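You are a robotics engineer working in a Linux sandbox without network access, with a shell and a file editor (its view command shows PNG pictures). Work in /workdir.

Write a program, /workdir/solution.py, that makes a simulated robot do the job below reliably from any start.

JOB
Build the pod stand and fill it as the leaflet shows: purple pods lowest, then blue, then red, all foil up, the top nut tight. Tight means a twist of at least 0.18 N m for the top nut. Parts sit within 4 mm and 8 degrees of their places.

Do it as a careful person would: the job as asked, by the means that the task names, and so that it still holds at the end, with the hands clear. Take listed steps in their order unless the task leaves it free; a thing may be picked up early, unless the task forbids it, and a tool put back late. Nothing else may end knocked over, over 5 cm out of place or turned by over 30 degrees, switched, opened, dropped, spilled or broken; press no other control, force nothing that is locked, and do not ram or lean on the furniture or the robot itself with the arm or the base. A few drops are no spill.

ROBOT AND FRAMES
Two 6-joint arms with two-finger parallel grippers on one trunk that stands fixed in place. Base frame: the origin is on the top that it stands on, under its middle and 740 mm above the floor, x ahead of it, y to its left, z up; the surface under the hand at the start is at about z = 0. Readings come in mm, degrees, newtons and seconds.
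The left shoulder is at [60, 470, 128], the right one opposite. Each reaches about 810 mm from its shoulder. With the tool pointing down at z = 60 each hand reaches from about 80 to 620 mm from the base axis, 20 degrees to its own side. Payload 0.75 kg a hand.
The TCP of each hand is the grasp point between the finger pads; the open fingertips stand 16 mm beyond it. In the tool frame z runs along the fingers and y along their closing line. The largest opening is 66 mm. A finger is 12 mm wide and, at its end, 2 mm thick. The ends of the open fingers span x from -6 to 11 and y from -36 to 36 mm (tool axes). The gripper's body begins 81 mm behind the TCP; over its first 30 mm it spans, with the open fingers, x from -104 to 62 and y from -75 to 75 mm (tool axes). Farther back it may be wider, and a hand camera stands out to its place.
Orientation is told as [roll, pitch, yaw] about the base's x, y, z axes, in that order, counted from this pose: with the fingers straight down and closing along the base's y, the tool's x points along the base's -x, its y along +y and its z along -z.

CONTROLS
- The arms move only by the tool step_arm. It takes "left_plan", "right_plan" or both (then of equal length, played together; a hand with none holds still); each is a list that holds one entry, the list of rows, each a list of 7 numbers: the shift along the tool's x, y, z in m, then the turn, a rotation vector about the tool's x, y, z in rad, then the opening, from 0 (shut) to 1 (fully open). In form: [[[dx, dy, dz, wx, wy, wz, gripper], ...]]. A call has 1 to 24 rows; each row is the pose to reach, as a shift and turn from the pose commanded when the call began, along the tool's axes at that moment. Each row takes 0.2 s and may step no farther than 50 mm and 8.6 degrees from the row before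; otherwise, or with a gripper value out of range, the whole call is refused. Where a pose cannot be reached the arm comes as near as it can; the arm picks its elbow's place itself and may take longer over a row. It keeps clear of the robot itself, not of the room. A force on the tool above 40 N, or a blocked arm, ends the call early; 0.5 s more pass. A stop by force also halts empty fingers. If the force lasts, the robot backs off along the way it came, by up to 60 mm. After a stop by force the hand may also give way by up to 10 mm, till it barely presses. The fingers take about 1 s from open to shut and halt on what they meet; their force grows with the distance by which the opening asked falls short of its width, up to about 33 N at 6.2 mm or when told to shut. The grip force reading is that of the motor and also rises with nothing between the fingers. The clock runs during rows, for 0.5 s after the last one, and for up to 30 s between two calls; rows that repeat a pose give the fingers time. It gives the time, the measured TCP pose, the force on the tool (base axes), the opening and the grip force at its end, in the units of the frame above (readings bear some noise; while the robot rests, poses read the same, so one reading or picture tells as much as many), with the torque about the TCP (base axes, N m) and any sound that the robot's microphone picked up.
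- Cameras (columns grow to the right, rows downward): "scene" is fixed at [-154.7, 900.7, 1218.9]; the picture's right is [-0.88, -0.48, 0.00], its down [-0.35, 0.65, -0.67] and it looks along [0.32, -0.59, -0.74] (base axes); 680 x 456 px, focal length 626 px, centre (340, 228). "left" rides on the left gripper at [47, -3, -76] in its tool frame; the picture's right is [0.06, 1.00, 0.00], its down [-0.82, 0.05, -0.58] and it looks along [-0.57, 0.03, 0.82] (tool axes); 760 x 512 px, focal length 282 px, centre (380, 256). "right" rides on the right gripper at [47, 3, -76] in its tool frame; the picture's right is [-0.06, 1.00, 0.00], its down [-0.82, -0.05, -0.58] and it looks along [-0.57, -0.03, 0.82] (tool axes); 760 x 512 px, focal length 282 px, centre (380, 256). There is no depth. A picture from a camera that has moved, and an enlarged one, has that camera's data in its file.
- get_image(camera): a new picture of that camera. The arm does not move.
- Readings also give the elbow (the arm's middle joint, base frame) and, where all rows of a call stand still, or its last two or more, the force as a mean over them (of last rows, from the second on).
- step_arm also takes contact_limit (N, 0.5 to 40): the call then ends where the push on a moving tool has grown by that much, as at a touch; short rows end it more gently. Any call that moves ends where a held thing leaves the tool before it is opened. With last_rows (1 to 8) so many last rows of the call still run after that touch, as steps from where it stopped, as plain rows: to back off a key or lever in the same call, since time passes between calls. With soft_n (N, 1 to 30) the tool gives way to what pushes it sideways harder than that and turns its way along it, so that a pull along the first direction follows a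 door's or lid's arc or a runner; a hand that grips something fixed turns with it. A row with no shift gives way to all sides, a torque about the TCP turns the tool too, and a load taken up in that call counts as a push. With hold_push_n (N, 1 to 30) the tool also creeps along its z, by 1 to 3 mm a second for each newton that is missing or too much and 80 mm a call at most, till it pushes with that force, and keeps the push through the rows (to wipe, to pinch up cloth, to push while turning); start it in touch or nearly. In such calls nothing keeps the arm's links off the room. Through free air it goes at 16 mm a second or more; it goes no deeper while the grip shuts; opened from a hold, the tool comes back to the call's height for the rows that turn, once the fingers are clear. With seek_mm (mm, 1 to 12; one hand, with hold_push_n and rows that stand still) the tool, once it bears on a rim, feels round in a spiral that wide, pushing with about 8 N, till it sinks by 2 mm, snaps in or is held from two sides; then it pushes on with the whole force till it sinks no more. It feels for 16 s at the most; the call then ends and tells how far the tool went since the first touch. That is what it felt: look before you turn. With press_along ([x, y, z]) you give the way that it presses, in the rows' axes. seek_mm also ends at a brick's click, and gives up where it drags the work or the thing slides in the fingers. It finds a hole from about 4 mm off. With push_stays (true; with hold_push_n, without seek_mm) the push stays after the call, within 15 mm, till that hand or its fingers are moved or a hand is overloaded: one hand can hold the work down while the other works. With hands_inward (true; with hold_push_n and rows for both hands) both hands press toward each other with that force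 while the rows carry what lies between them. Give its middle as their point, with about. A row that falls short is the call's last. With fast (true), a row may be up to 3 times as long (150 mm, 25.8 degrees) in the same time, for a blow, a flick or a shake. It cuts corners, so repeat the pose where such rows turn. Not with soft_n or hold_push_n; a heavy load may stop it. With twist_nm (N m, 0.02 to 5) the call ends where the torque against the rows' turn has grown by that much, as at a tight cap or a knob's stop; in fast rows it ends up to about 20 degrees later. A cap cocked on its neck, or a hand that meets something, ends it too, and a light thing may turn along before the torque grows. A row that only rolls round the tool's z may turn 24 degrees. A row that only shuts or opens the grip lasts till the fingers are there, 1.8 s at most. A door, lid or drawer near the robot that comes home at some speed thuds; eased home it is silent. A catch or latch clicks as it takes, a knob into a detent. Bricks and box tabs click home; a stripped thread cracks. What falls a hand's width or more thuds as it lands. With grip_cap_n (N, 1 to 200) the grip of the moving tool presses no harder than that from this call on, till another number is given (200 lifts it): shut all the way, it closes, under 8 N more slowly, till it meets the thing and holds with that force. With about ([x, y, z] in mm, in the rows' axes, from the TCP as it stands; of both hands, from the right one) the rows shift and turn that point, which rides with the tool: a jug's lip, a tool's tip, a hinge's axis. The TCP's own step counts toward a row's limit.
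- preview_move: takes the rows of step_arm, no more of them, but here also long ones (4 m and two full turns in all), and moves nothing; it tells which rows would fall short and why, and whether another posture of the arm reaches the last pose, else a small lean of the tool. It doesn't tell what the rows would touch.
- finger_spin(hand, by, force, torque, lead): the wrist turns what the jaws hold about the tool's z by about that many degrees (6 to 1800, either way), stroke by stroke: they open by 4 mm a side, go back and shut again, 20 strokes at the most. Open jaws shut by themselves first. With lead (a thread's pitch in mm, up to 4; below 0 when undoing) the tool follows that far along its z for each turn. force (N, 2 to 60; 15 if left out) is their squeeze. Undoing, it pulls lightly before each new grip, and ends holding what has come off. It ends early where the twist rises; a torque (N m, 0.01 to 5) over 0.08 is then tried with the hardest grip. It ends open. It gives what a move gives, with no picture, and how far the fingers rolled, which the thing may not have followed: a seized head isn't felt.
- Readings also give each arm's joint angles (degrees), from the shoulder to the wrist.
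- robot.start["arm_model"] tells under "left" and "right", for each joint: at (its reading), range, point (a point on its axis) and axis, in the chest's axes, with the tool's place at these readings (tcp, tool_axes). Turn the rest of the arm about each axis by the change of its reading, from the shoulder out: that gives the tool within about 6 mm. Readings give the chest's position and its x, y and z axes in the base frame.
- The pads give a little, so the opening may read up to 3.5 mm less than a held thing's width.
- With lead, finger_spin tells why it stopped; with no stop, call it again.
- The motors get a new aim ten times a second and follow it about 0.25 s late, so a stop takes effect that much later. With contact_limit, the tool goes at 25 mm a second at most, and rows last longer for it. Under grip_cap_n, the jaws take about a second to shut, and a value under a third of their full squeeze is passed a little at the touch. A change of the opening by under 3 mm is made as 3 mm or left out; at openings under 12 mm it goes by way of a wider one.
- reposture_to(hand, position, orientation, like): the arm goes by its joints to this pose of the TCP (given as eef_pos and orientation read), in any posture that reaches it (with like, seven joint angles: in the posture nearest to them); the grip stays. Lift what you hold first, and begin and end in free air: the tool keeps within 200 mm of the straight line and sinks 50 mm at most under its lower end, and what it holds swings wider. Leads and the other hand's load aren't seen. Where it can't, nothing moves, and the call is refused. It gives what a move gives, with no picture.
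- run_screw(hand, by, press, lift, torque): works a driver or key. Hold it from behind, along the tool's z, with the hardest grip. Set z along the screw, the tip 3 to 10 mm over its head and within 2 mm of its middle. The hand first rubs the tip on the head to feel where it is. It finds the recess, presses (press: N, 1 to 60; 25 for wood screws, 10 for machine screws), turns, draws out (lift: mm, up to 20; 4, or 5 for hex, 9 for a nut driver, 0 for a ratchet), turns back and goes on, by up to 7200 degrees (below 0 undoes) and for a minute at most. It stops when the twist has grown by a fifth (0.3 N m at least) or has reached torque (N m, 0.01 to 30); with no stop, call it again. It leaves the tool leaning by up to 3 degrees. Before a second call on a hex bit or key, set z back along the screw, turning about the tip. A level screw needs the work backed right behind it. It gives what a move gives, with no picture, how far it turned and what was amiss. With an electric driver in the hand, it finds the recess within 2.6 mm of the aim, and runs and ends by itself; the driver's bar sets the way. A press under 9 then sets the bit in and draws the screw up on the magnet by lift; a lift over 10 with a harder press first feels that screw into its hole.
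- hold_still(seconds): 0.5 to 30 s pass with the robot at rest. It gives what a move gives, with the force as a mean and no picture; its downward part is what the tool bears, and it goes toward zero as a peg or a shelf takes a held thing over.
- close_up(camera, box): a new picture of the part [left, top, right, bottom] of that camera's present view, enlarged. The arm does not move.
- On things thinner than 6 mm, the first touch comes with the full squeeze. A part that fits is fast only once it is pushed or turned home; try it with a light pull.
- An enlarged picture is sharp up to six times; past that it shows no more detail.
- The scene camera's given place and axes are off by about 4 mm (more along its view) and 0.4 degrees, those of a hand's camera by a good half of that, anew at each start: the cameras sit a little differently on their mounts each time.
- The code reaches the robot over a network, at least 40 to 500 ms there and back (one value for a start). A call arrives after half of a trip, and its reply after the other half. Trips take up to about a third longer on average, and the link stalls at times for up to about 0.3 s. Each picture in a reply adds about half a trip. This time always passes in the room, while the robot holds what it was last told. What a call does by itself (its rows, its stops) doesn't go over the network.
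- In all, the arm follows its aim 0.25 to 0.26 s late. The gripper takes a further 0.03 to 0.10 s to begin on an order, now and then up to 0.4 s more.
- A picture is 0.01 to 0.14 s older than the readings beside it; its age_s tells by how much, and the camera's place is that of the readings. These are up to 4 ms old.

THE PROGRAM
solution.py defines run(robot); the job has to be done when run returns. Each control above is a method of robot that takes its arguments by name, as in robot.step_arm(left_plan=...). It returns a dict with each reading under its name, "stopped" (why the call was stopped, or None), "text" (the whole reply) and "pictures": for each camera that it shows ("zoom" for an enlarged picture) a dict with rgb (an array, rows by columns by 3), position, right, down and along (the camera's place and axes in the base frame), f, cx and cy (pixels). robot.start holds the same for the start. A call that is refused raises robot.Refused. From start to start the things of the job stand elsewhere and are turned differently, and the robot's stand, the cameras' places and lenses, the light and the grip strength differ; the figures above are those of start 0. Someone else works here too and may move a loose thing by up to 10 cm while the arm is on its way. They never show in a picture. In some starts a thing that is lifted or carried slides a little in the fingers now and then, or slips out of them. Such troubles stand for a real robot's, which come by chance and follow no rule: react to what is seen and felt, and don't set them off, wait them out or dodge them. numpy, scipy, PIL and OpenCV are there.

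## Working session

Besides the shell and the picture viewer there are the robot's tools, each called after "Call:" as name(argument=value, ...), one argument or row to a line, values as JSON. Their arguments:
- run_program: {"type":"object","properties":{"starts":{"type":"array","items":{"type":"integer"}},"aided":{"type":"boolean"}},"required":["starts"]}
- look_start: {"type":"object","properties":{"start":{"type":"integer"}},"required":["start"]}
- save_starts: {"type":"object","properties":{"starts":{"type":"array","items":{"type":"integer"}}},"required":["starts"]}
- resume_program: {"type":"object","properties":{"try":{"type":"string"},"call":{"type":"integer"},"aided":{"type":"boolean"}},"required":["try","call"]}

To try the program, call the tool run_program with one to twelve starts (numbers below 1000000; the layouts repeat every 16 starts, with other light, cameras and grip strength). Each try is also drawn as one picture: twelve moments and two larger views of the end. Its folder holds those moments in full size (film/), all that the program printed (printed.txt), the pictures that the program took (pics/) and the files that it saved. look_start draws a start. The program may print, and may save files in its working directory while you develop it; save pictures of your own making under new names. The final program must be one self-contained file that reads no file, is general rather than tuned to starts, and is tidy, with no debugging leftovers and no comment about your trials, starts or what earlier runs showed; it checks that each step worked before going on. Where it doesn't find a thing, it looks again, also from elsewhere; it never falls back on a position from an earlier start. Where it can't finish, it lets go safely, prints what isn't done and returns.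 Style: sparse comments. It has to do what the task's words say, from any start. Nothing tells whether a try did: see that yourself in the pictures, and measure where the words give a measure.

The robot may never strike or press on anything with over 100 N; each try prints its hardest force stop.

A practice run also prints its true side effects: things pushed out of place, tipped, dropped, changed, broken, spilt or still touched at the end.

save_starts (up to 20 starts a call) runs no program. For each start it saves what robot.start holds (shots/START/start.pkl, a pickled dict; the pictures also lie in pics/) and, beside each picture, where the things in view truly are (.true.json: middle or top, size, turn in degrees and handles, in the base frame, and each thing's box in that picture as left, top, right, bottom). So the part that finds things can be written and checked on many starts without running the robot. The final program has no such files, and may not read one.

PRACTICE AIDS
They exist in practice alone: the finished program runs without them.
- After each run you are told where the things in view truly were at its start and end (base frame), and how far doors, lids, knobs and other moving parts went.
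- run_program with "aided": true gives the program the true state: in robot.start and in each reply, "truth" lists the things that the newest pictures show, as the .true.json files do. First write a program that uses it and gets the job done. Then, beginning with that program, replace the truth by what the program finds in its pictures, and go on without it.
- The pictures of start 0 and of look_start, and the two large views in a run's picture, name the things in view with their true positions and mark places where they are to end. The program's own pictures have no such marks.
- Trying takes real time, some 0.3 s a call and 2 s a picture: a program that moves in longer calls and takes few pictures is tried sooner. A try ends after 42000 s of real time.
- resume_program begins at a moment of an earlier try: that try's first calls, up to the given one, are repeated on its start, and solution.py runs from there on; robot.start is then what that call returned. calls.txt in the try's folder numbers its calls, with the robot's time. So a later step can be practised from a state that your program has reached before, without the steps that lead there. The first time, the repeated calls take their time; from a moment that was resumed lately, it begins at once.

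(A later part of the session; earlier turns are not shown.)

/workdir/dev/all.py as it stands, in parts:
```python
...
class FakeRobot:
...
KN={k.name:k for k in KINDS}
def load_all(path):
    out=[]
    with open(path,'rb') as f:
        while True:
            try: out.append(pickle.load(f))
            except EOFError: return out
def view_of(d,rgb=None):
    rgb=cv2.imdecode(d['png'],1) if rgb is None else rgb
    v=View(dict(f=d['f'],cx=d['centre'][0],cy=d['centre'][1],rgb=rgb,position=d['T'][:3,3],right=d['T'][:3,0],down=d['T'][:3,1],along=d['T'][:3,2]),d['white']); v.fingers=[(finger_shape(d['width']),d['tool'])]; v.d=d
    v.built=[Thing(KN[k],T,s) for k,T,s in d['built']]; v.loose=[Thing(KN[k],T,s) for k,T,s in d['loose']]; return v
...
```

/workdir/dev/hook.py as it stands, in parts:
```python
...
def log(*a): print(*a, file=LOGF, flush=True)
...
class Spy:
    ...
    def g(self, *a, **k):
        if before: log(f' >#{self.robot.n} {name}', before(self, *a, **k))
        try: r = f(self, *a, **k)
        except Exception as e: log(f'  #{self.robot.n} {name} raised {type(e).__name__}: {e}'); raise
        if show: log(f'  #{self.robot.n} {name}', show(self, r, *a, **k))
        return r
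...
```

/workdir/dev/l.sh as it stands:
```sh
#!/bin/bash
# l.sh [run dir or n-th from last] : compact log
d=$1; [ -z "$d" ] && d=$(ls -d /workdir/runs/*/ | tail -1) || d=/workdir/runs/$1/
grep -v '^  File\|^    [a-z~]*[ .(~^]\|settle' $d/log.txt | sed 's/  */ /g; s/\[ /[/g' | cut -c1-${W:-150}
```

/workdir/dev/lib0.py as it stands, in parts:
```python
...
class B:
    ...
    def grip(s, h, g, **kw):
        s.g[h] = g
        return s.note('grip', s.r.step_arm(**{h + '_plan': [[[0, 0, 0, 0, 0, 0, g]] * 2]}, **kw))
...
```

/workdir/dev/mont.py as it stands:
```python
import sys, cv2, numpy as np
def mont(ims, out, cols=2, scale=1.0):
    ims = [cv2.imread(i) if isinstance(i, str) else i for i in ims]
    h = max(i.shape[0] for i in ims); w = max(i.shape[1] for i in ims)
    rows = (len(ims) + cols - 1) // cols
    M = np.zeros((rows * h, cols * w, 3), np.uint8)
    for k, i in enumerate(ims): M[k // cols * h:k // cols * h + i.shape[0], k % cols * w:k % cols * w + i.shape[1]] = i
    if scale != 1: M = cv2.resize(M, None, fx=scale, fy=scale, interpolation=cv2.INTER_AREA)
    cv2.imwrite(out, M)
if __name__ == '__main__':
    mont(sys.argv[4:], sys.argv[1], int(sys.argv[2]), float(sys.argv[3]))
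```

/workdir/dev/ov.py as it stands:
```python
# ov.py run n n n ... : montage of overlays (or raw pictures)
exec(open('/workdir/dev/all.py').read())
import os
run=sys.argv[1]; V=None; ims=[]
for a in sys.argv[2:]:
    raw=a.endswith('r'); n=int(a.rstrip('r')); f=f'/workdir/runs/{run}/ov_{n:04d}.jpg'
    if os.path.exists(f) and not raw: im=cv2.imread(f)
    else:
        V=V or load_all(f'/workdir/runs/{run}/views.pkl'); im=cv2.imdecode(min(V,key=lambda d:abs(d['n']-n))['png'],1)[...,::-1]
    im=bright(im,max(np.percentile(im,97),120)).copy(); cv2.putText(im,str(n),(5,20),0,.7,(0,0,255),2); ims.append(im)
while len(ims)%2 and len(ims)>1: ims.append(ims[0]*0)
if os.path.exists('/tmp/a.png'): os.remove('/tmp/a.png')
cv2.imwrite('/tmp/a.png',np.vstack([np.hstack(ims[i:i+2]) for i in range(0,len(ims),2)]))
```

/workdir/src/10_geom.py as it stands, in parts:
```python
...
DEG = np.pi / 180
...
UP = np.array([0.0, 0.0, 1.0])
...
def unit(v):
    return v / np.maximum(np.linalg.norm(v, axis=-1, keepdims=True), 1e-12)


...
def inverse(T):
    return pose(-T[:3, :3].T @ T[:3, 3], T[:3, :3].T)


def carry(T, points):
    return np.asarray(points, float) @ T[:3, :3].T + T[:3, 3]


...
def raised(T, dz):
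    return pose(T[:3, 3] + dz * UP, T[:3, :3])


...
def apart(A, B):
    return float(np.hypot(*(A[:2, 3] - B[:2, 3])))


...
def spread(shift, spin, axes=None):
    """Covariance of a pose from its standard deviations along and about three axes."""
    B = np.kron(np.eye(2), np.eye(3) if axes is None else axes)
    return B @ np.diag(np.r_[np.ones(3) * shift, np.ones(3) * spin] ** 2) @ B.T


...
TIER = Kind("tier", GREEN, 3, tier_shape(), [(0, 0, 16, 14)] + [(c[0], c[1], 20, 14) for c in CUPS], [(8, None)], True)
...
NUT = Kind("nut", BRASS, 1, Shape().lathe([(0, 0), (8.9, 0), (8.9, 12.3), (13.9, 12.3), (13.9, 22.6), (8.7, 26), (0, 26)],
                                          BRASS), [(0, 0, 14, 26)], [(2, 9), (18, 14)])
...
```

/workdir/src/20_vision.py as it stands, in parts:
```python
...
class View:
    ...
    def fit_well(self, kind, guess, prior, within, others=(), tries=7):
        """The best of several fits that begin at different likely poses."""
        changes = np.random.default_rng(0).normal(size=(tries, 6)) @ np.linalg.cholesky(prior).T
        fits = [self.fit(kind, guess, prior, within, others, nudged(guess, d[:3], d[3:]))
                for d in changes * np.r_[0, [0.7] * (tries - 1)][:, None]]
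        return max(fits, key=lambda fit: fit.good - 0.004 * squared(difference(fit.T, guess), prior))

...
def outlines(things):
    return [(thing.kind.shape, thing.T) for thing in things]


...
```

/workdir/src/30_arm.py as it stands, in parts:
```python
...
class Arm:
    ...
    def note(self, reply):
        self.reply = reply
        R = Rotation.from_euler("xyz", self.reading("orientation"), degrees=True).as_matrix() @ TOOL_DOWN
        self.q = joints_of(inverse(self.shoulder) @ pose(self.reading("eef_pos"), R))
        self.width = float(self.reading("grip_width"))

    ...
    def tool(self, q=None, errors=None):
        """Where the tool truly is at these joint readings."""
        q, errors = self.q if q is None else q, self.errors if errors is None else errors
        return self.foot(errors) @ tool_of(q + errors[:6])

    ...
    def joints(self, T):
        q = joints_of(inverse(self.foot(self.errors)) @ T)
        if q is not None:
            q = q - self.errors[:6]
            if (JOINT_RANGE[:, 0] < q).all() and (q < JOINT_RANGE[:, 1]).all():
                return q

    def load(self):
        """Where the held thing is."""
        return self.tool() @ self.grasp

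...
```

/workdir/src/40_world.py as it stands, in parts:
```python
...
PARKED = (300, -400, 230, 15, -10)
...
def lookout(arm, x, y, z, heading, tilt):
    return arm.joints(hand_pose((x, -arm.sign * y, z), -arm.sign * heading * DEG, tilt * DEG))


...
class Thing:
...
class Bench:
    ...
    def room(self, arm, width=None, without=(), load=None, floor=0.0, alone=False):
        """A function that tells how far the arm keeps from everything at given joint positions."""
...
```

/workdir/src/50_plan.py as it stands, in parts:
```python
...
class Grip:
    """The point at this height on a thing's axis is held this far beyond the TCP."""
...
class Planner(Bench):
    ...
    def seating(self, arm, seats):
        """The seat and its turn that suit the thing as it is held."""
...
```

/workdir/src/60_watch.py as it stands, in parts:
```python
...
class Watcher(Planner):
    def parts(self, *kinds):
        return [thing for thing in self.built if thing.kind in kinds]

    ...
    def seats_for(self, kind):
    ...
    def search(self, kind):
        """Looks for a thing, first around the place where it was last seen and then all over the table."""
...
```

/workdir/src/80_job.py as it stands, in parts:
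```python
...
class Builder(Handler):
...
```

```bash
cd /workdir && cat > dev/st.py <<'E'
# load a snapshot offline: b = state(run, n)
exec(open('/workdir/dev/all.py').read())
def state(run,n):
    S=load_all(f'/workdir/runs/{run}/states.pkl'); s=[x for x in S if x[0]==n][0][2]
    b=Builder(FakeRobot(pickle.load(open(f'/workdir/runs/{run}/start.pkl','rb'))))
    K=KN; th=lambda t: t and Thing(K[t[0]],t[1],t[2])
    for a,d in zip(b.arms,s['arms']):
        a.note(d['reply']); a.errors,a.friction.extra,a.mount,a.white,a.aim,a.opening,a.held,a.grasp,a.q=d['errors'],d['extra'],d['mount'],d['white'],d['aim'],d['opening'],th(d['held']),d['grasp'],d['q']
        if d.get('grip'): a.grip=Grip(0,0,0,0,0); a.grip.__dict__.update(d['grip']); a.attempts=d['attempts']
    b.loose,b.built=[th(t) for t in s['loose']],[th(t) for t in s['built']]
    return b
E
cat > /tmp/t.py <<'E'
exec(open('/workdir/dev/st.py').read())
b=state('032_start12',490); arm=b.arms[0]
print(arm.q/DEG, arm.tool()[:3,3], b.arms[1].q/DEG, lookout(b.arms[1],*PARKED)/DEG)
seat=b.seating(arm,b.seats_for(NUT)); goal=arm.joints(raised(seat.T,seat.hover)@inverse(arm.grasp)); print(goal/DEG)
cl=b.room(arm,load=(NUT,arm.grasp),floor=28); print(cl(arm.q),cl(goal))
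for dz in range(0,260,20):
    T=raised(arm.tool(),dz); q=arm.joints(T); print(dz, q is not None and (q/DEG, round(cl(q),1)))
E
python /tmp/t.py; W=190 dev/l.sh 032_start12 | tail -32 | head -20
```

```text
[-76.31  39.26  62.08  17.61  62.5  -50.73] [250.   -94.21  79.87] [ 16.23 -15.27 107.03   0.91  98.34  -0.43] [ 16.27 -15.19 107.04   0.88  98.19  -0.27]
[-55.39  17.78  59.88  -4.58  77.34   5.01]
17.48221528604664 33.30000000000018
0 (array([-76.31,  39.26,  62.08,  17.61,  62.5 , -50.73]), np.float64(17.5))
20 (array([-76.3 ,  38.4 ,  59.77,  17.04,  65.48, -49.47]), np.float64(17.5))
40 (array([-76.28,  37.79,  57.01,  16.53,  68.64, -48.21]), np.float64(19.4))
60 (array([-76.27,  37.48,  53.74,  16.08,  72.02, -46.94]), np.float64(29.9))
80 (array([-76.25,  37.52,  49.84,  15.69,  75.66, -45.62]), np.float64(45.2))
100 (array([-76.23,  38.02,  45.11,  15.36,  79.66, -44.23]), np.float64(52.7))
120 (array([-76.22,  39.19,  39.14,  15.11,  84.22, -42.69]), np.float64(60.1))
140 (array([-76.2 ,  41.57,  30.82,  14.98,  89.87, -40.84]), np.float64(67.7))
160 False
180 False
200 False
220 False
240 False
TROUBLE #490 there is no clear way for the arm
 #491 set_fingers w 26.7 gf 32.8 F [0.3 -0.1 -4.9] M [-7. -5. 8.]
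 >#491 inspect 
 #491 inspect raised Trouble: there is no clear way for the arm
 #492 set_fingers w 26.7 gf 33.0 F [-0.2 0.3 -5.4] M [-9. -5. 4.]
 >#492 inspect 
 #492 inspect raised Trouble: there is no clear way for the arm
 #493 set_fingers w 26.7 gf 33.1 F [-1. 0.1 -4.9] M [-8. -4. 1.]
 >#493 inspect 
 #493 inspect raised Trouble: there is no clear way for the arm
 #494 set_fingers w 26.7 gf 32.9 F [-0.1 -0.6 -5.4] M [-9. -3. 8.]
 >#494 inspect 
 #494 inspect raised Trouble: there is no clear way for the arm
 #495 set_fingers w 26.7 gf 33.3 F [0.6 0.2 -5.3] M [-8. -2. 3.]
 >#495 inspect 
 #495 inspect raised Trouble: there is no clear way for the arm
 #496 set_fingers w 26.7 gf 32.7 F [-0.6 -0.4 -5.4] M [-8. -4. 6.]
 >#496 inspect 
 #496 inspect raised Trouble: there is no clear way for the arm
 #497 set_fingers w 26.7 gf 33.0 F [-0.7 -0.4 -5.6] M [-7. -1. 4.]
```

View /workdir/runs/032_start12/film.png

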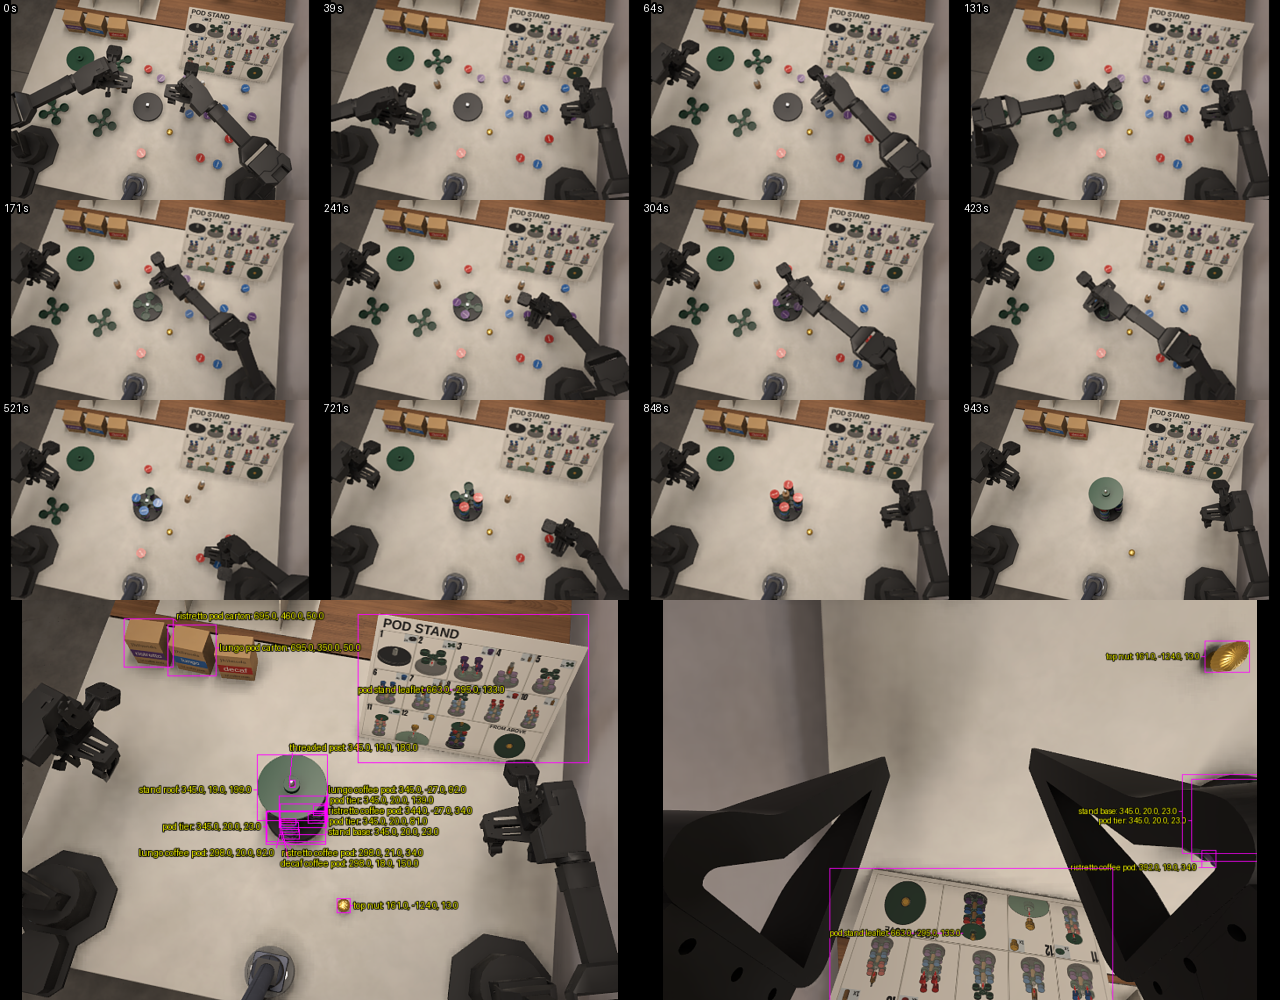

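```bash
cd /workdir && seg(){ W=${W:-160} dev/l.sh $1 | awk -v a=$2 -v b=$3 '{ if (match($0,/#[0-9]+/)) {n=substr($0,RSTART+1,RLENGTH-1)+0} if (n>=a && n<=b) print }' | uniq; }; declare -f seg > dev/seg.sh; seg 032_start11 48 62; echo ...; seg 032_start11 345 385 | grep -v 'judge.*pod'; echo ...;  seg 032_start11 478 505 | grep -v 'judge.*pod'; echo ...; seg 032_start11 555 590
```

```text
 #48 survey 21 things; missing [] surplus []
 left [-0.8 0.1 -0.5 3.2 -0.8 -5. -4.7 1.8 2.7]
 right [0.5 0.4 -0.2 -0.9 0.7 -1.6 4.7 -1.8 3.3]
== #48 t 72.7 cpu 44 built 1 loose 20 
 >#48 take tier [522.4 207.9 0. ] lean 0 left tilt 19 heading -42 cost 3.3
 fit#51 sight tier good 0.05 seen 0.99 size 1443 d [0.2 -0.9 -0.3 -0.1 0. -0.5]
 >#51 forget tier [522.4 207.9 0. ] lean 0['take', 'fetch', 'advance']
 #51 take False w 66.1 q [-26.4 23.6 86.8 -9.4 52.3 23.1]
== #51 t 108.7 cpu 46 built 1 loose 19 
 >#51 search tier
== #53 t 111.3 cpu 47 built 1 loose 20 
 >#53 take tier [578.8 179.7 0. ] lean 0 left tilt 19 heading -42 cost 3.3
 fit#55 sight tier good 0.60 seen 0.97 size 1457 d [-1.3 0.8 0.5 0. 0.1 -0.1]
 #60 set_fingers w 33.5 gf 27.1 F [-5.8 3.8 3.1] M [-7. 30. -18.]
 #61 take True w 33.3 q [-26.7 39.7 61.9 -8.3 61.1 21.2]
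== #61 t 124.9 cpu 49 built 1 loose 19 tier held
...
 fit#345 sight_stand stand good 0.71 seen 0.58 size 1262 d [-0.1 -0.3 0.7 -0.6 0.5 1.5]
 fit#345 judge post good 0.91 seen 1.00 size 609 d [-0.7 -1. 1.1 0.9 -0.7 -0.6]
== #345 t 599.3 cpu 107 built 13 loose 8 
 >#345 take tier [271.8 466.7 0. ] lean 0 left tilt 19 heading 78 cost 2.4
 fit#349 sight tier good 0.59 seen 1.00 size 1437 d [1.2 -0.3 1.7 -0.1 0.1 0.1]
 #353 set_fingers w 33.7 gf 27.1 F [-2.8 0.1 8.2] M [-20. 0. 11.]
 #354 take True w 33.7 q [-18.5 -17.5 142.2 18.4 60.9 -103.9]
== #354 t 618.8 cpu 109 built 13 loose 7 tier held
 fit#357 sight_held tier good 0.58 seen 0.69 size 1817 d [-0.8 -0. 2. 0.6 0.1 0.4]
 fit#357 sight_held tier good 0.58 seen 0.69 size 1817 d [-0.8 -0. 2. 0.5 0.1 0.4]
 fit#357 sight_stand stand good 0.56 seen 0.51 size 1162 d [0.5 1.2 -0.9 0.2 0.3 -0.2]
 #359 rub r 1.5 [-0.4 0.4 -6.6 -0.1 0.1 0.2] w 33.3 gf 26.9 F [6.4 -9.6 0.8] M [15. 4. 5.]
 #360 touch [1.5 -1.7 6.4 -0.5 -0.5 -0.2] w 33.1 gf 27.0 F [1.3 -2.3 11.6] M [36. 18. 7.]
 #361 rub r 1 [1.3 -1.8 3.6 -0.5 -0.4 -0.1] w 33.1 gf 27.3 F [1. -3.7 6.7] M [19. 10. 12.]
 #362 rub r 1.5 [0.5 -0.4 3.2 -0.7 -0.6 -0. ] w 33.1 gf 27.5 F [2.6 -6.8 5.2] M [10. 1. 12.]
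TROUBLE #362 the tier does not go home
 #363 set_fingers w 33.1 gf 27.3 F [3.5 -6.2 5.2] M [14. 1. 8.]
 >#366 inspect 
 fit#370 sight_stand stand good 0.70 seen 0.94 size 1639 d [-0.4 -2. 0.2 -0.1 0.1 -0.1]
 fit#370 judge tier good 0.50 seen 0.46 size 482 d [0. -0. -0.1 0.8 -1.7 -0.4]
 fit#370 judge tier good 0.50 seen 0.46 size 481 d [0.1 0.1 -0.3 1. -1.8 -0.4]
 fit#370 judge post good 0.89 seen 1.00 size 439 d [-0.5 -1.2 2.7 0.5 -0.5 -0.7]
 #370 inspect built 13
== #370 t 659.4 cpu 114 built 13 loose 7 tier held
 fit#374 sight_held tier good 0.55 seen 0.68 size 1797 d [0. -0.1 -0.1 -0.7 -0.8 -0. ]
 fit#374 sight_held tier good 0.57 seen 0.68 size 1797 d [0. -0.1 -0.1 -0.8 -0.8 -0.1]
 fit#374 sight_stand stand good 0.54 seen 0.49 size 1083 d [0.3 2.3 -0.1 0.2 0.3 -0.4]
 #379 rub r 1.5 [0.3 0. -6.6 -0.1 0.1 0.1] w 32.9 gf 26.7 F [4.2 -8.9 1. ] M [-10. -2. 1.]
 #380 touch [-0.1 -1.3 5.3 -0.3 -0.5 -0.2] w 32.9 gf 26.7 F [-0.1 1.1 6.2] M [19. 13. -5.]
 #381 rub r 1 [0.2 -1. 2.4 -0.7 -0.5 -0.1] w 32.9 gf 27.0 F [1.4 -4. 5.4] M [2. -7. 4.]
 #382 rub r 1.5 [-0.1 -1.2 2.5 -1. -0.7 -0. ] w 32.9 gf 26.6 F [4.1 -6.5 6.8] M [18. 7. -1.]
 #383 set_fingers w 40.9 gf 0.1 F [1.5 -2.4 1.3] M [-3. -7. 5.]
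...
 #478 touch [-0.1 0. 0. 0. -0.1 -0.3] w 37.3 gf 5.8 F [1. 1.9 2.5] M [-6. 7. 6.]
 #479 touch [2. -0.6 -2.6 0.2 0. -0.3] w 35.8 gf 6.1 F [-0.5 -1.2 1.7] M [13. 0. -9.]
 fit#480 sight_held red pod good 0.81 seen 0.60 size 306 d [-1.4 1.3 0.5 -0.4 4. 0. ]
 fit#480 sight_held red pod good 0.81 seen 0.60 size 306 d [-1.4 1.3 0.6 -0.4 4.1 0. ]
 #481 set_fingers w 46.6 gf 0.1 F [-2.2 -2.8 0. ] M [10. -1. -11.]
 #484 set_fingers w 65.9 gf 0.0 F [1.9 3.2 -1.6] M [0. 2. 11.]
 fit#485 sight_stand stand good 0.61 seen 0.64 size 1427 d [-0.7 0.8 0.5 0.2 -0. 0.3]
== #485 t 863.2 cpu 135 built 18 loose 3 
 >#485 take top post [468.5 77.5 0. ] lean 0 left tilt 26 heading -60 cost 0.6
 fit#488 sight top post good 0.87 seen 1.00 size 438 d [0. -0. -0.2 0.1 0.1 -0. ]
 #492 set_fingers w 26.8 gf 27.1 F [-3.2 2.7 3.1] M [-3. -10. 4.]
 !#493 step_arm stopped in row 6 (left hand): the held thing left the tool; the commanded pose is now the measured one ['stopped in row 6 (left hand): the held 
 #493 take raised Interrupted: stopped in row 6 (left hand): the held thing left the tool; the commanded pose is now the measured one
TROUBLE #493 stopped in row 6 (left hand): the held thing left the tool; the commanded pose is now the measured one
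 #495 set_fingers w 5.9 gf 27.3 F [1.8 -1.3 -0.1] M [-2. 7. -1.]
 >#496 inspect 
 fit#499 sight_stand stand good 0.62 seen 0.94 size 1705 d [0.5 0.4 0.6 -0.1 0.2 0.2]
 fit#499 judge tier good 0.39 seen 0.62 size 712 d [-1.1 -0.4 6.9 -4.5 4.7 -0.2]
 fit#499 judge tier good 0.39 seen 0.62 size 705 d [-1.2 -0.5 7. -4.6 4.7 -0.2]
 fit#501 sight_stand stand good 0.71 seen 0.97 size 1713 d [-1.3 -0.2 0.8 -0.5 0.1 -0.1]
 fit#501 judge tier good 0.70 seen 0.58 size 678 d [-0. -0.1 0.2 0.8 0.1 -0.2]
 #501 inspect built 18
== #501 t 898.9 cpu 142 built 18 loose 2 top post held
 fit#504 sight_held top post good 0.08 seen 0.58 size 372 d [-0.8 1.1 -10. 0.8 -1.5 0.4]
 fit#504 sight_held top post good 0.93 seen 0.97 size 504 d [2.8 -10.2 -45.9 0.7 0.1 0. ]
 fit#505 show_socket top post good 0.81 seen 0.62 size 980 d [-0.8 -1.7 0.9 -0.5 -0.6 -0.7]
 fit#505 show_socket socket good 1.00 seen 1.00 size 504 d [-0. 0.4 -0. 2.1 -4.4 -18.3]
...
 #557 set_fingers w 26.6 gf 27.3 F [1.4 0.1 -0.1] M [2. -6. 1.]
 #558 take True w 26.6 q [4.3 -13.5 139.9 33.4 48.6 -88.8]
== #558 t 1002.0 cpu 151 built 20 loose 0 nut held
 fit#560 sight_held nut good 0.79 seen 0.96 size 327 d [-0.5 -0.7 1.9 -0.6 0.7 0. ]
 fit#560 sight_stand stand good 0.92 seen 0.65 size 795 d [-0.7 -2.5 1.4 0.4 -0.4 0. ]
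 #565 rub r 1.5 [0.6 1.7 -4.1 0.3 -0.3 0.1] w 26.6 gf 27.2 F [-5.3 -8.1 -1.4] M [-4. 6. -1.]
 #566 touch [0.6 0.9 3.3 0.5 -0.1 -0.1] w 26.6 gf 27.2 F [5.4 10.1 4.3] M [-6. 6. -3.]
 #567 set_fingers w 36.5 gf 0.0 F [2.6 4.5 0.9] M [3. -6. 0.]
 #570 set_fingers w 65.5 gf 0.0 F [-0.6 0.6 -2.8] M [9. -4. -2.]
 fit#571 sight_stand stand good 0.96 seen 0.54 size 580 d [0.6 -0.1 1.5 0. -0.1 0. ]
 fit#571 judge nut good 0.58 seen 1.00 size 237 d [-0.2 -0.2 0.6 -0.4 0.2 -0. ]
 fit#571 judge nut good 0.65 seen 0.92 size 193 d [3.4 5.6 -8.4 -14.9 9. -0. ]
TROUBLE #571 the nut does not sit right
 >#571 inspect 
 fit#573 sight_stand stand good 0.89 seen 0.68 size 694 d [-0.2 -0.2 1.2 -0. -0. -0.7]
 fit#573 judge lid good 0.94 seen 0.79 size 657 d [0. -0. 0. -0. 0. 0.]
 fit#573 judge nut good 0.59 seen 1.00 size 205 d [-0.1 -0.1 0.4 -0.3 0. 0. ]
 fit#573 judge nut good 0.49 seen 1.00 size 191 d [0.3 1.9 -3.9 -18. 10.9 0. ]
 #573 inspect built 21
== #573 t 1026.5 cpu 155 built 21 loose 0 
 >#573 strokes 
 fit#576 sight_stand stand good 0.80 seen 0.63 size 808 d [0.8 2.8 1.7 0.2 0.1 0. ]
 fit#576 sight_nut nut good 0.63 seen 1.00 size 237 d [-0.4 0.3 0.5 0.1 0.2 -0. ]
 #576 sight_nut 7.81
 #580 set_fingers w 26.6 gf 27.0 F [-2.2 7.8 0.7] M [-9. 5. -16.]
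 #582 set_fingers w 43.7 gf 0.0 F [-5.9 6.2 -2.3] M [-11. 3. 8.]
 #582 stroke 105 tq 0.15 stopped False
 fit#583 sight_stand stand good 0.89 seen 0.64 size 1026 d [-1.1 2.1 1.4 -0.4 -0.1 -0. ]
 fit#583 sight_nut nut good 0.83 seen 1.00 size 313 d [-0.1 -0.1 -0.3 0.7 0.1 -0. ]
 #583 sight_nut 7.53
 #588 set_fingers w 26.6 gf 26.9 F [1.6 -3.6 -0.4] M [-13. -1. -9.]
 #590 set_fingers w 43.7 gf 0.2 F [-3.5 3.2 0.6] M [-5. 7. 1.]
 #590 stroke 105 tq 0.15 stopped False
```

```bash
cd /workdir && . dev/seg.sh; seg 032_start14 350 445 | grep -v 'judge.*\(tier\|post\)' | cut -c1-125
```

```text
 fit#350 sight_held red pod good 0.87 seen 0.69 size 325 d [0.5 -0.6 -0.3 -0.5 -0.7 0. ]
 fit#350 sight_held red pod good 0.88 seen 0.69 size 326 d [0.5 -0.5 -0.2 -0.4 -0.6 0. ]
 #351 set_fingers w 47.3 gf 0.1 F [0.3 -0.3 3. ] M [-9. 4. 5.]
 #354 set_fingers w 66.0 gf 0.1 F [0.3 1.2 -3.6] M [-6. 1. -9.]
 fit#355 sight_stand stand good 0.79 seen 0.92 size 1328 d [0.1 -0.2 1.2 0.1 0. 1.4]
 fit#355 judge red pod good 0.98 seen 0.72 size 234 d [0.7 -0.1 0.4 0.3 -0.5 0. ]
== #355 t 717.6 cpu 105 built 15 loose 6 
 >#355 take red pod [521. -312.8 0. ] lean 0 right tilt 19 heading 15 cost 0.5
 fit#358 sight red pod good 0.97 seen 1.00 size 306 d [-0.2 -0. 1.3 -0.1 0.6 -0. ]
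 #361 set_fingers w 37.1 gf 9.2 F [1.1 0. 3.5] M [-4. -8. 2.]
 #362 take True w 37.1 q [18.7 18.4 94.9 3.8 47.6 7.1]
== #362 t 737.0 cpu 108 built 15 loose 5 red pod held
 fit#365 sight_held red pod good 0.85 seen 0.98 size 467 d [-0.1 0.4 1.9 -0.1 0.1 -0. ]
 fit#365 sight_held red pod good 0.91 seen 0.98 size 467 d [-0.3 -0.1 2.2 -2.2 1.2 -0. ]
 fit#365 sight_stand stand good 0.65 seen 0.47 size 857 d [-0.2 -0.9 0.4 -0.4 0.4 0.8]
 #368 touch [1.7 0.2 3.1 0.4 -0.6 -0. ] w 34.7 gf 6.6 F [2.9 0.2 6.4] M [-13. 1. 9.]
 #369 touch [1.3 -0.1 4.3 0.3 -0.5 -0.1] w 34.3 gf 5.9 F [-1.2 -4.2 4. ] M [-3. -15. 6.]
 #370 rub r 1 [2.3 0.2 0.3 0.9 -0.5 -0. ] w 33.7 gf 8.6 F [-2.6 -6.1 2.8] M [-7. 9. 8.]
 fit#371 sight_held red pod good 0.91 seen 0.66 size 337 d [-2.5 -0.8 7.8 6. 0.8 0. ]
TROUBLE #371 the red pod has caught on the rim of its cup
 #372 set_fingers w 33.7 gf 8.6 F [-3.1 -4.8 2.6] M [-11. 2. 8.]
 >#374 inspect 
 fit#377 sight_stand stand good 0.81 seen 0.98 size 1393 d [0.6 2.3 0.8 0. 0.4 -2.6]
 fit#377 judge red pod good 0.96 seen 0.71 size 221 d [0.5 0.7 0.5 1.4 -0.7 -0. ]
 #377 inspect built 15
== #377 t 769.3 cpu 111 built 15 loose 5 red pod held
 fit#380 sight_held red pod good 0.95 seen 0.84 size 437 d [-0.1 0.2 -0.2 -1.3 1.1 -0.1]
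 fit#380 sight_stand stand good 0.63 seen 0.39 size 800 d [-1.1 -1.2 0.2 -0.2 0.3 0.9]
 #383 touch [0.1 0.1 4.6 0.5 -0.3 0.3] w 33.7 gf 9.0 F [0.9 1.5 10.5] M [-20. 20. -4.]
 #384 rub r 1.5 [1.4 -1. -3.8 0.5 -0.1 0.3] w 33.7 gf 8.7 F [-4.5 -8. 1.5] M [3. 0. 9.]
 #385 rub r 2.5 [1. -1.4 -4. 0.5 -0.3 0.1] w 33.7 gf 8.9 F [-4. -6.2 0.7] M [-8. 6. 8.]
 #386 rub r 4 [1.1 -0.5 -5. 0.3 0.1 -0. ] w 33.7 gf 9.3 F [-5.1 -7.5 -0.7] M [3. -8. -5.]
 #387 touch [2.5 -0.1 5.6 0.6 -0.6 -0.2] w 33.7 gf 8.9 F [1.9 1. 9.3] M [-11. 19. 14.]
 #388 rub r 1 [3.7 -1.2 4.5 0.8 -0.6 -0.1] w 34.0 gf 9.5 F [-4.7 -8.7 7. ] M [5. 6. 7.]
 #389 rub r 1.5 [5.9 -0. 4.4 1.3 -1. -0.4] w 33.7 gf 9.8 F [-4.9 -9.5 7.8] M [6. 9. 8.]
TROUBLE #389 the red pod does not go home
 #390 set_fingers w 33.7 gf 9.2 F [-4.7 -9.2 7.9] M [6. 6. 7.]
 >#392 inspect 
 fit#395 sight_stand stand good 0.80 seen 0.97 size 1351 d [0.6 0.7 1.2 -0. 0.4 5.7]
 fit#395 judge red pod good 0.94 seen 0.71 size 216 d [0.4 0.2 0. 1.2 -0.5 0. ]
 #395 inspect built 15
== #395 t 822.1 cpu 113 built 15 loose 5 red pod held
 fit#398 sight_held red pod good 0.96 seen 0.86 size 459 d [-1.6 -0.4 -0.4 -2.1 4.7 -0.3]
 fit#398 sight_stand stand good 0.66 seen 0.51 size 1121 d [-0.7 -1.3 0.5 0.1 0.1 0.8]
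 #401 touch [0.9 0.5 5.7 0.6 -0.6 0.2] w 33.7 gf 6.3 F [-0.5 -0.4 8. ] M [-3. 0. 12.]
 #402 rub r 1.5 [0.7 -0.6 -2.8 0.4 -0.4 0.2] w 33.3 gf 5.0 F [-3.3 -7.3 0.3] M [7. -8. 6.]
 #403 rub r 2.5 [0.2 -0.3 -3.6 0.5 -0.3 0.3] w 33.3 gf 6.4 F [-4.6 -7.7 1. ] M [5. 1. 8.]
 #404 rub r 4 [-0.8 -0.5 -5. 0. 0.1 0.3] w 33.3 gf 6.2 F [-4.4 -7. -0.5] M [3. 2. 4.]
 #405 touch [0.5 -0.2 5.9 0.4 -0.2 0. ] w 33.3 gf 6.5 F [-0.7 -2.6 7.1] M [1. 12. 7.]
 #406 rub r 1 [2.5 0.9 5.3 1. -1. -0.2] w 33.3 gf 6.8 F [-4. -8.2 6.6] M [5. 11. 15.]
 #407 rub r 1.5 [2.8 0.2 4.5 1.2 -1.1 0.1] w 33.3 gf 6.3 F [-4. -8.9 8.7] M [1. 18. 15.]
TROUBLE #407 the red pod does not go home
 #408 set_fingers w 33.3 gf 6.0 F [-4.3 -9. 8.6] M [-2. 13. 14.]
 >#410 inspect 
 fit#413 sight_stand stand good 0.83 seen 0.97 size 1366 d [0.2 1.5 0.9 -0.1 0.2 -1.8]
 fit#413 judge red pod good 0.97 seen 0.71 size 217 d [0.3 0.1 -0. 0.7 -0.4 -0. ]
 #413 inspect built 15
== #413 t 874.9 cpu 115 built 15 loose 5 red pod held
 >#413 put_down red pod
 fit#416 sight_held red pod good 0.94 seen 0.83 size 444 d [0.4 -0.6 1.9 -1.3 -5.3 0.5]
 #418 touch [0.7 1.7 3.2 0.2 -0.4 0.2] w 33.3 gf 6.9 F [-0.4 -0.5 6. ] M [-5. 9. 6.]
 #419 set_fingers w 46.6 gf 0.1 F [-5.8 -4.3 11.3] M [28. 8. 14.]
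 #422 set_fingers w 66.0 gf 0.1 F [1.7 0.7 -4.4] M [2. -5. -8.]
== #422 t 896.4 cpu 116 built 15 loose 6 
 >#422 take red pod [465.9 -193.2 0. ] lean 0 right tilt 19 heading 30 cost 0.5
 fit#424 sight red pod good 0.96 seen 1.00 size 307 d [-0.2 -0.1 0.7 -0.2 0.7 -0. ]
 #428 set_fingers w 37.4 gf 4.7 F [5. 3.9 0.6] M [-3. 9. 6.]
 #429 take True w 37.4 q [34.1 18.9 93.7 4. 48. 7. ]
== #429 t 911.9 cpu 119 built 15 loose 5 red pod held
 fit#432 sight_held red pod good 0.88 seen 1.00 size 476 d [-0.8 -1.3 2.3 -2.6 0.9 -0. ]
 fit#432 sight_stand stand good 0.68 seen 0.46 size 854 d [-0.7 -1.3 0.7 -0.6 0.1 0.8]
 #436 touch [1.2 0.4 0.1 -0.2 -0.4 0. ] w 34.0 gf 8.0 F [0.9 0.4 2.7] M [-9. 4. 9.]
 #437 touch [1.3 0.5 2.3 0.2 -0.2 0.1] w 34.0 gf 8.1 F [4.1 7.4 2.8] M [-9. 1. -6.]
 fit#438 sight_held red pod good 0.75 seen 0.85 size 345 d [0.1 1.6 4.8 23.9 -10.3 0. ]
 fit#438 sight_held red pod good 0.93 seen 0.89 size 366 d [1.2 5.4 6.4 35.3 -13.8 -0. ]
TROUBLE #438 the red pod has caught on the rim of its cup
 #439 set_fingers w 34.0 gf 8.0 F [5.1 6.4 2.6] M [-4. 8. -5.]
 >#441 inspect 
 fit#445 sight_stand stand good 0.80 seen 0.97 size 1368 d [1.2 1.7 0.9 -0. 0.5 -1.5]
 fit#445 judge red pod good 0.98 seen 0.71 size 220 d [0.5 0.2 -0.1 1.3 -0.5 -0. ]
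 #445 inspect built 15
== #445 t 941.4 cpu 122 built 15 loose 5 red pod held
```

```bash
cd /workdir && python dev/ov.py 032_start14 365 371 432 438
```

```text
(no output)
```

View /tmp/a.png

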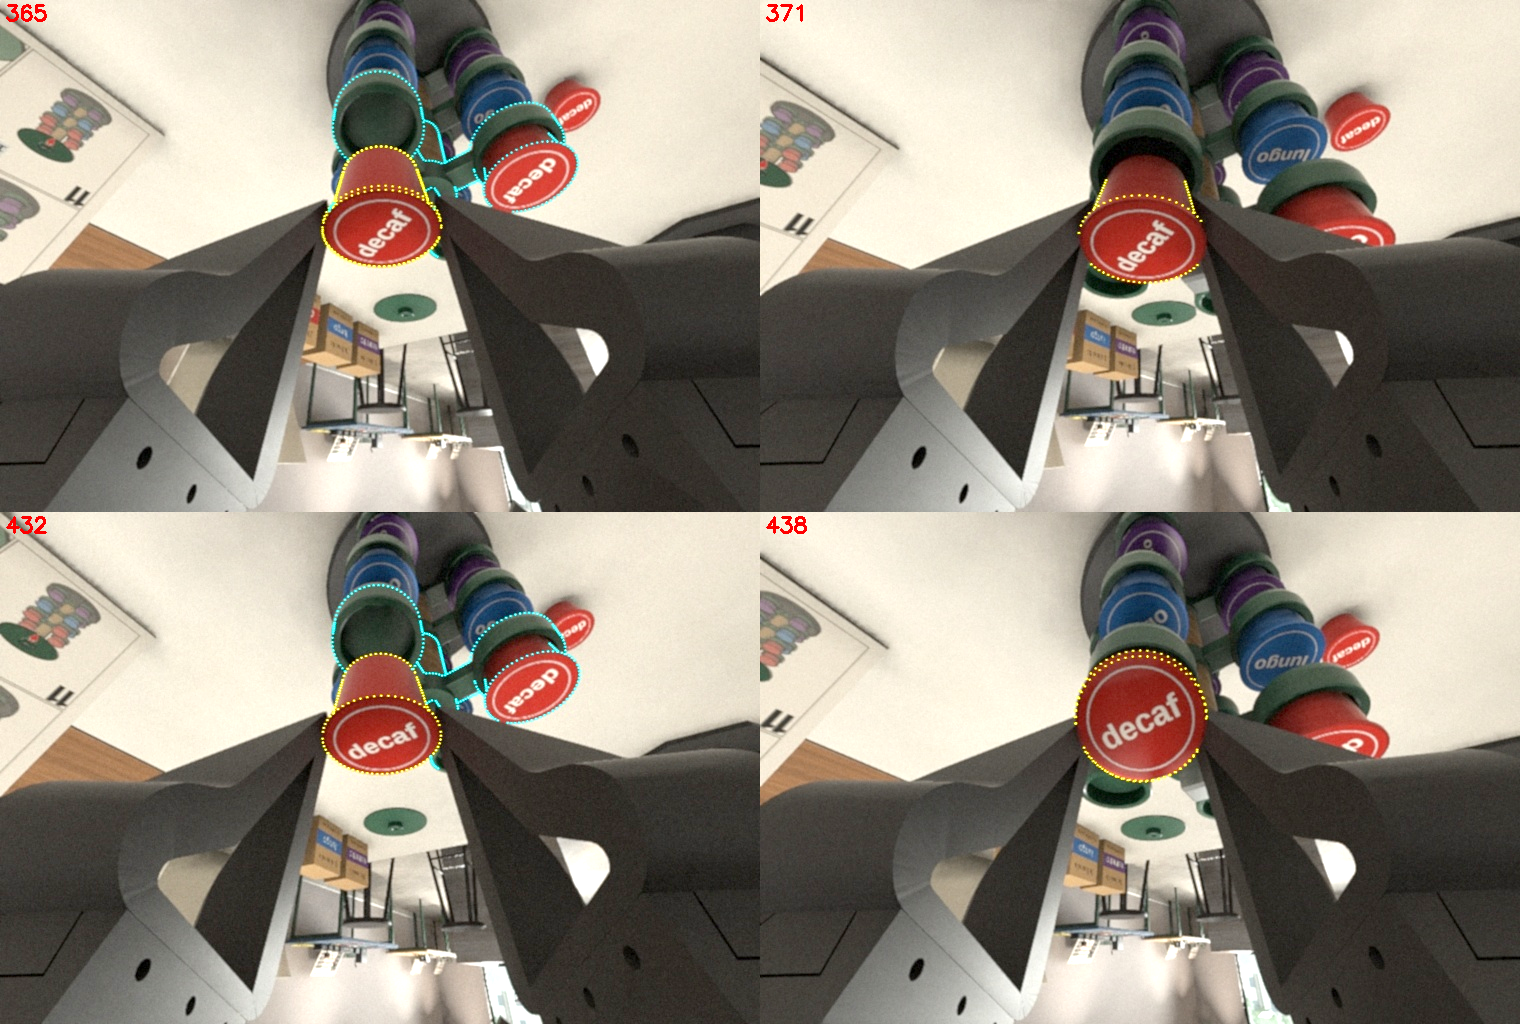

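```bash
cd /workdir && cat > /tmp/t.py <<'E'
exec(open('/workdir/dev/all.py').read())
for r in sorted(glob.glob('/workdir/runs/0[12]*/views.pkl')):
    V=load_all(r); n=sum(1 for d in V if d.get('truth')); h=sum(1 for d in V if d.get('truth') and d.get('held') and 'pod' in d['held'])
    print(r,len(V),n,h)
    if h: t=[d for d in V if d.get('truth') and d.get('held') and 'pod' in d['held']][0]['truth'][:2]
print(t)
E
python /tmp/t.py
python - <<'E'
import re,glob,numpy as np
for f in sorted(glob.glob('/workdir/runs/03[012]*/log.txt')):
    L=open(f).read().split('\n'); out=[]
    for pat in ('sight .* pod','sight_held .* pod good 0.[89]. seen (0.9|1.0)','sight_held post','sight_held tier','sight_stand','judge .* pod good 0.9','judge post'):
        a=[np.array(re.search(r'd \[(.*)\]',l).group(1).split(),float) for l in L if re.search(r'fit#\d+ '+pat,l)]
        out.append(f'{pat[:14]} {np.median([x[2] for x in a]):5.2f}')
    print(f[-19:-8],' | '.join(out))
E
```

```text
/workdir/runs/013_start0/views.pkl 20 20 0
/workdir/runs/014_start0/views.pkl 20 20 0
/workdir/runs/015_start0/views.pkl 23 23 0
/workdir/runs/017_start0/views.pkl 19 19 0
/workdir/runs/018_start0/views.pkl 31 31 3
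/workdir/runs/020_start0/views.pkl 47 47 9
/workdir/runs/021_start0/views.pkl 4 4 0
/workdir/runs/022_start0/views.pkl 16 0 0
/workdir/runs/023_start0/views.pkl 9 0 0
/workdir/runs/024_start0/views.pkl 104 0 0
/workdir/runs/025_start0/views.pkl 61 61 0
/workdir/runs/026_start0/views.pkl 109 109 0
/workdir/runs/027_start0/views.pkl 7 7 0
/workdir/runs/028_start0/views.pkl 1 1 0
/workdir/runs/029_start0/views.pkl 86 86 0
[{'name': 'pod tier', 'centre': [366.0, 185.0, 7.0], 'size': [136.0, 136.0, 14.0], 'yaw': -3.0, 'tilt': 0, 'foot_top_z': [0.0, 14.0]}, {'name': 'ristretto coffee pod', 'centre': [346.0, -29.0, 34.0], 'size': [38.0, 38.0, 27.0], 'yaw': 19.0, 'tilt': 0, 'foot_top_z': [20.0, 47.0]}]
/030_start1 sight .* pod  0.15 | sight_held .*   1.10 | sight_held pos  0.65 | sight_held tie  1.15 | sight_stand  1.20 | judge .* pod g  0.00 | judge post  1.40
/030_start2 sight .* pod  0.80 | sight_held .*   1.80 | sight_held pos  1.50 | sight_held tie  1.45 | sight_stand  1.55 | judge .* pod g  0.00 | judge post  1.50
/030_start3 sight .* pod  0.60 | sight_held .*   1.55 | sight_held pos  0.95 | sight_held tie  0.80 | sight_stand  1.45 | judge .* pod g  0.00 | judge post  0.50
/030_start4 sight .* pod  0.10 | sight_held .*   1.00 | sight_held pos  0.55 | sight_held tie  1.50 | sight_stand  1.00 | judge .* pod g  0.10 | judge post  0.50
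031_start10 sight .* pod  0.50 | sight_held .*   1.70 | sight_held pos  0.45 | sight_held tie  0.70 | sight_stand  0.90 | judge .* pod g  0.10 | judge post  0.70
/031_start5 sight .* pod  0.95 | sight_held .*   2.00 | sight_held pos  1.30 | sight_held tie  0.20 | sight_stand  1.05 | judge .* pod g -0.05 | judge post  1.00
/031_start6 sight .* pod  0.40 | sight_held .*   2.30 | sight_held pos  0.70 | sight_held tie  0.00 | sight_stand  0.80 | judge .* pod g  0.40 | judge post  1.15
/031_start7 sight .* pod  0.40 | sight_held .*   1.60 | sight_held pos  0.80 | sight_held tie  0.65 | sight_stand  1.00 | judge .* pod g -0.10 | judge post  0.70
/031_start8 sight .* pod  0.40 | sight_held .*   1.70 | sight_held pos  1.00 | sight_held tie  0.80 | sight_stand  1.30 | judge .* pod g -0.10 | judge post  0.05
/031_start9 sight .* pod  0.90 | sight_held .*   2.20 | sight_held pos  1.20 | sight_held tie  0.50 | sight_stand  1.50 | judge .* pod g -0.10 | judge post  0.20
032_start11 sight .* pod  1.20 | sight_held .*   1.50 | sight_held pos  1.00 | sight_held tie  1.05 | sight_stand  1.30 | judge .* pod g -0.20 | judge post  1.10
032_start12 sight .* pod  0.45 | sight_held .*   1.60 | sight_held pos  0.75 | sight_held tie  1.40 | sight_stand  0.80 | judge .* pod g  0.05 | judge post  1.10
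032_start13 sight .* pod  0.35 | sight_held .*   1.50 | sight_held pos  0.85 | sight_held tie  0.80 | sight_stand  1.10 | judge .* pod g  0.40 | judge post  1.60
032_start14 sight .* pod  0.60 | sight_held .*   2.10 | sight_held pos  0.75 | sight_held tie  0.70 | sight_stand  1.10 | judge .* pod g  0.00 | judge post  0.50
032_start15 sight .* pod  0.70 | sight_held .*   1.50 | sight_held pos  0.75 | sight_held tie  0.60 | sight_stand  1.10 | judge .* pod g  0.20 | judge post  0.90
032_start16 sight .* pod  0.30 | sight_held .*   1.30 | sight_held pos  0.85 | sight_held tie  0.90 | sight_stand  0.90 | judge .* pod g  0.30 | judge post  1.00
```

```bash
cd /workdir && cat > /tmp/t.py <<'E'
exec(open('/workdir/dev/all.py').read())
class A: held=None
rows=[]
for r in sorted(glob.glob('/workdir/runs/032*/views.pkl')):
    V=load_all(r)
    for i,d in enumerate(V):
        if d['held'] and 'pod' in d['held'] and d['caller'][0]=='lower' and d['width']>36.5:
            v=view_of(d); b=Builder.__new__(Builder); b.built,b.loose=v.built,v.loose; kind=KN[d['held']]
            load=d['tool']@d['grasp']; seat=min(b.seats_for(kind),key=lambda s:apart(s.T,load)).T
            h=unit(d['tool'][:3,2]*(1,1,0)); B=np.array([h,np.cross(UP,h),UP])
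            f=v.fit_well(kind,load,spread(3,np.array([4,4,.01])*DEG),4,outlines(b.built))
            tier=b.parts(TIER)[-1]; g=v.fit_well(TIER,tier.T,spread((2,2,2),np.array([.3,.3,2])*DEG),3,[(kind.shape,f.T)]+outlines(t for t in b.built if t is not tier),3)
            cup=(g.T@inverse(tier.T)@seat)
            # picture at the hover, refitted
            p=V[i-1]; w=view_of(p); ray=unit(carry(p['tool']@d['grasp'],13*UP)-w.T[:3,3]); 
            rows.append(np.r_[B@(load-seat)[:3,3],B@(f.T-load)[:3,3],B@(cup-seat)[:3,3],B@ray,B@(p['tool']@d['grasp']-p['tool']@p['grasp'])[:3,3]])
    a=np.array(rows[-10:]); print(r[-21:-10],np.median(a,0))
a=np.array(rows); print(len(a)); print('load-seat | refit-load | cup-seat | ray | held d'); print(a.mean(0)); print(a.std(0))
E
python /tmp/t.py
```

```text
032_start11 [ 0.06 -0.04  1.79  1.18 -0.02 -0.54  0.77  0.11  1.25  0.66 -0.04 -0.75 -0.78 -0.05  1.65]
032_start12 [ 0.32  0.33  1.37  0.9  -0.04 -0.58  0.73  0.11  1.4   0.67 -0.04 -0.74 -1.03 -0.23  1.59]
032_start13 [ 0.51  0.15  1.32  0.53 -0.03 -0.53  0.66  0.04  0.95  0.68 -0.04 -0.73 -0.95  0.31  1.46]
032_start14 [ 0.39 -0.28  1.7   0.98  0.03 -0.44  0.46 -0.31  0.89  0.68 -0.01 -0.73 -1.08  0.22  1.76]
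032_start15 [ 0.43 -0.33  1.53  0.72 -0.06 -0.51  0.66 -0.29  1.08  0.68 -0.03 -0.73 -1.1  -0.1   1.57]
032_start16 [ 0.87 -0.07  1.84  0.59  0.07 -0.55  0.62  0.02  1.42  0.68 -0.02 -0.73 -1.1   0.19  1.31]
52
load-seat | refit-load | cup-seat | ray | held d
[ 0.5  -0.03  1.49  0.74 -0.03 -0.56  0.67 -0.    1.    0.7  -0.02 -0.71 -1.06  0.04  1.59]
[0.64 0.79 0.98 0.84 0.2  0.47 0.64 0.73 0.72 0.05 0.03 0.05 0.64 0.26 0.43]
```

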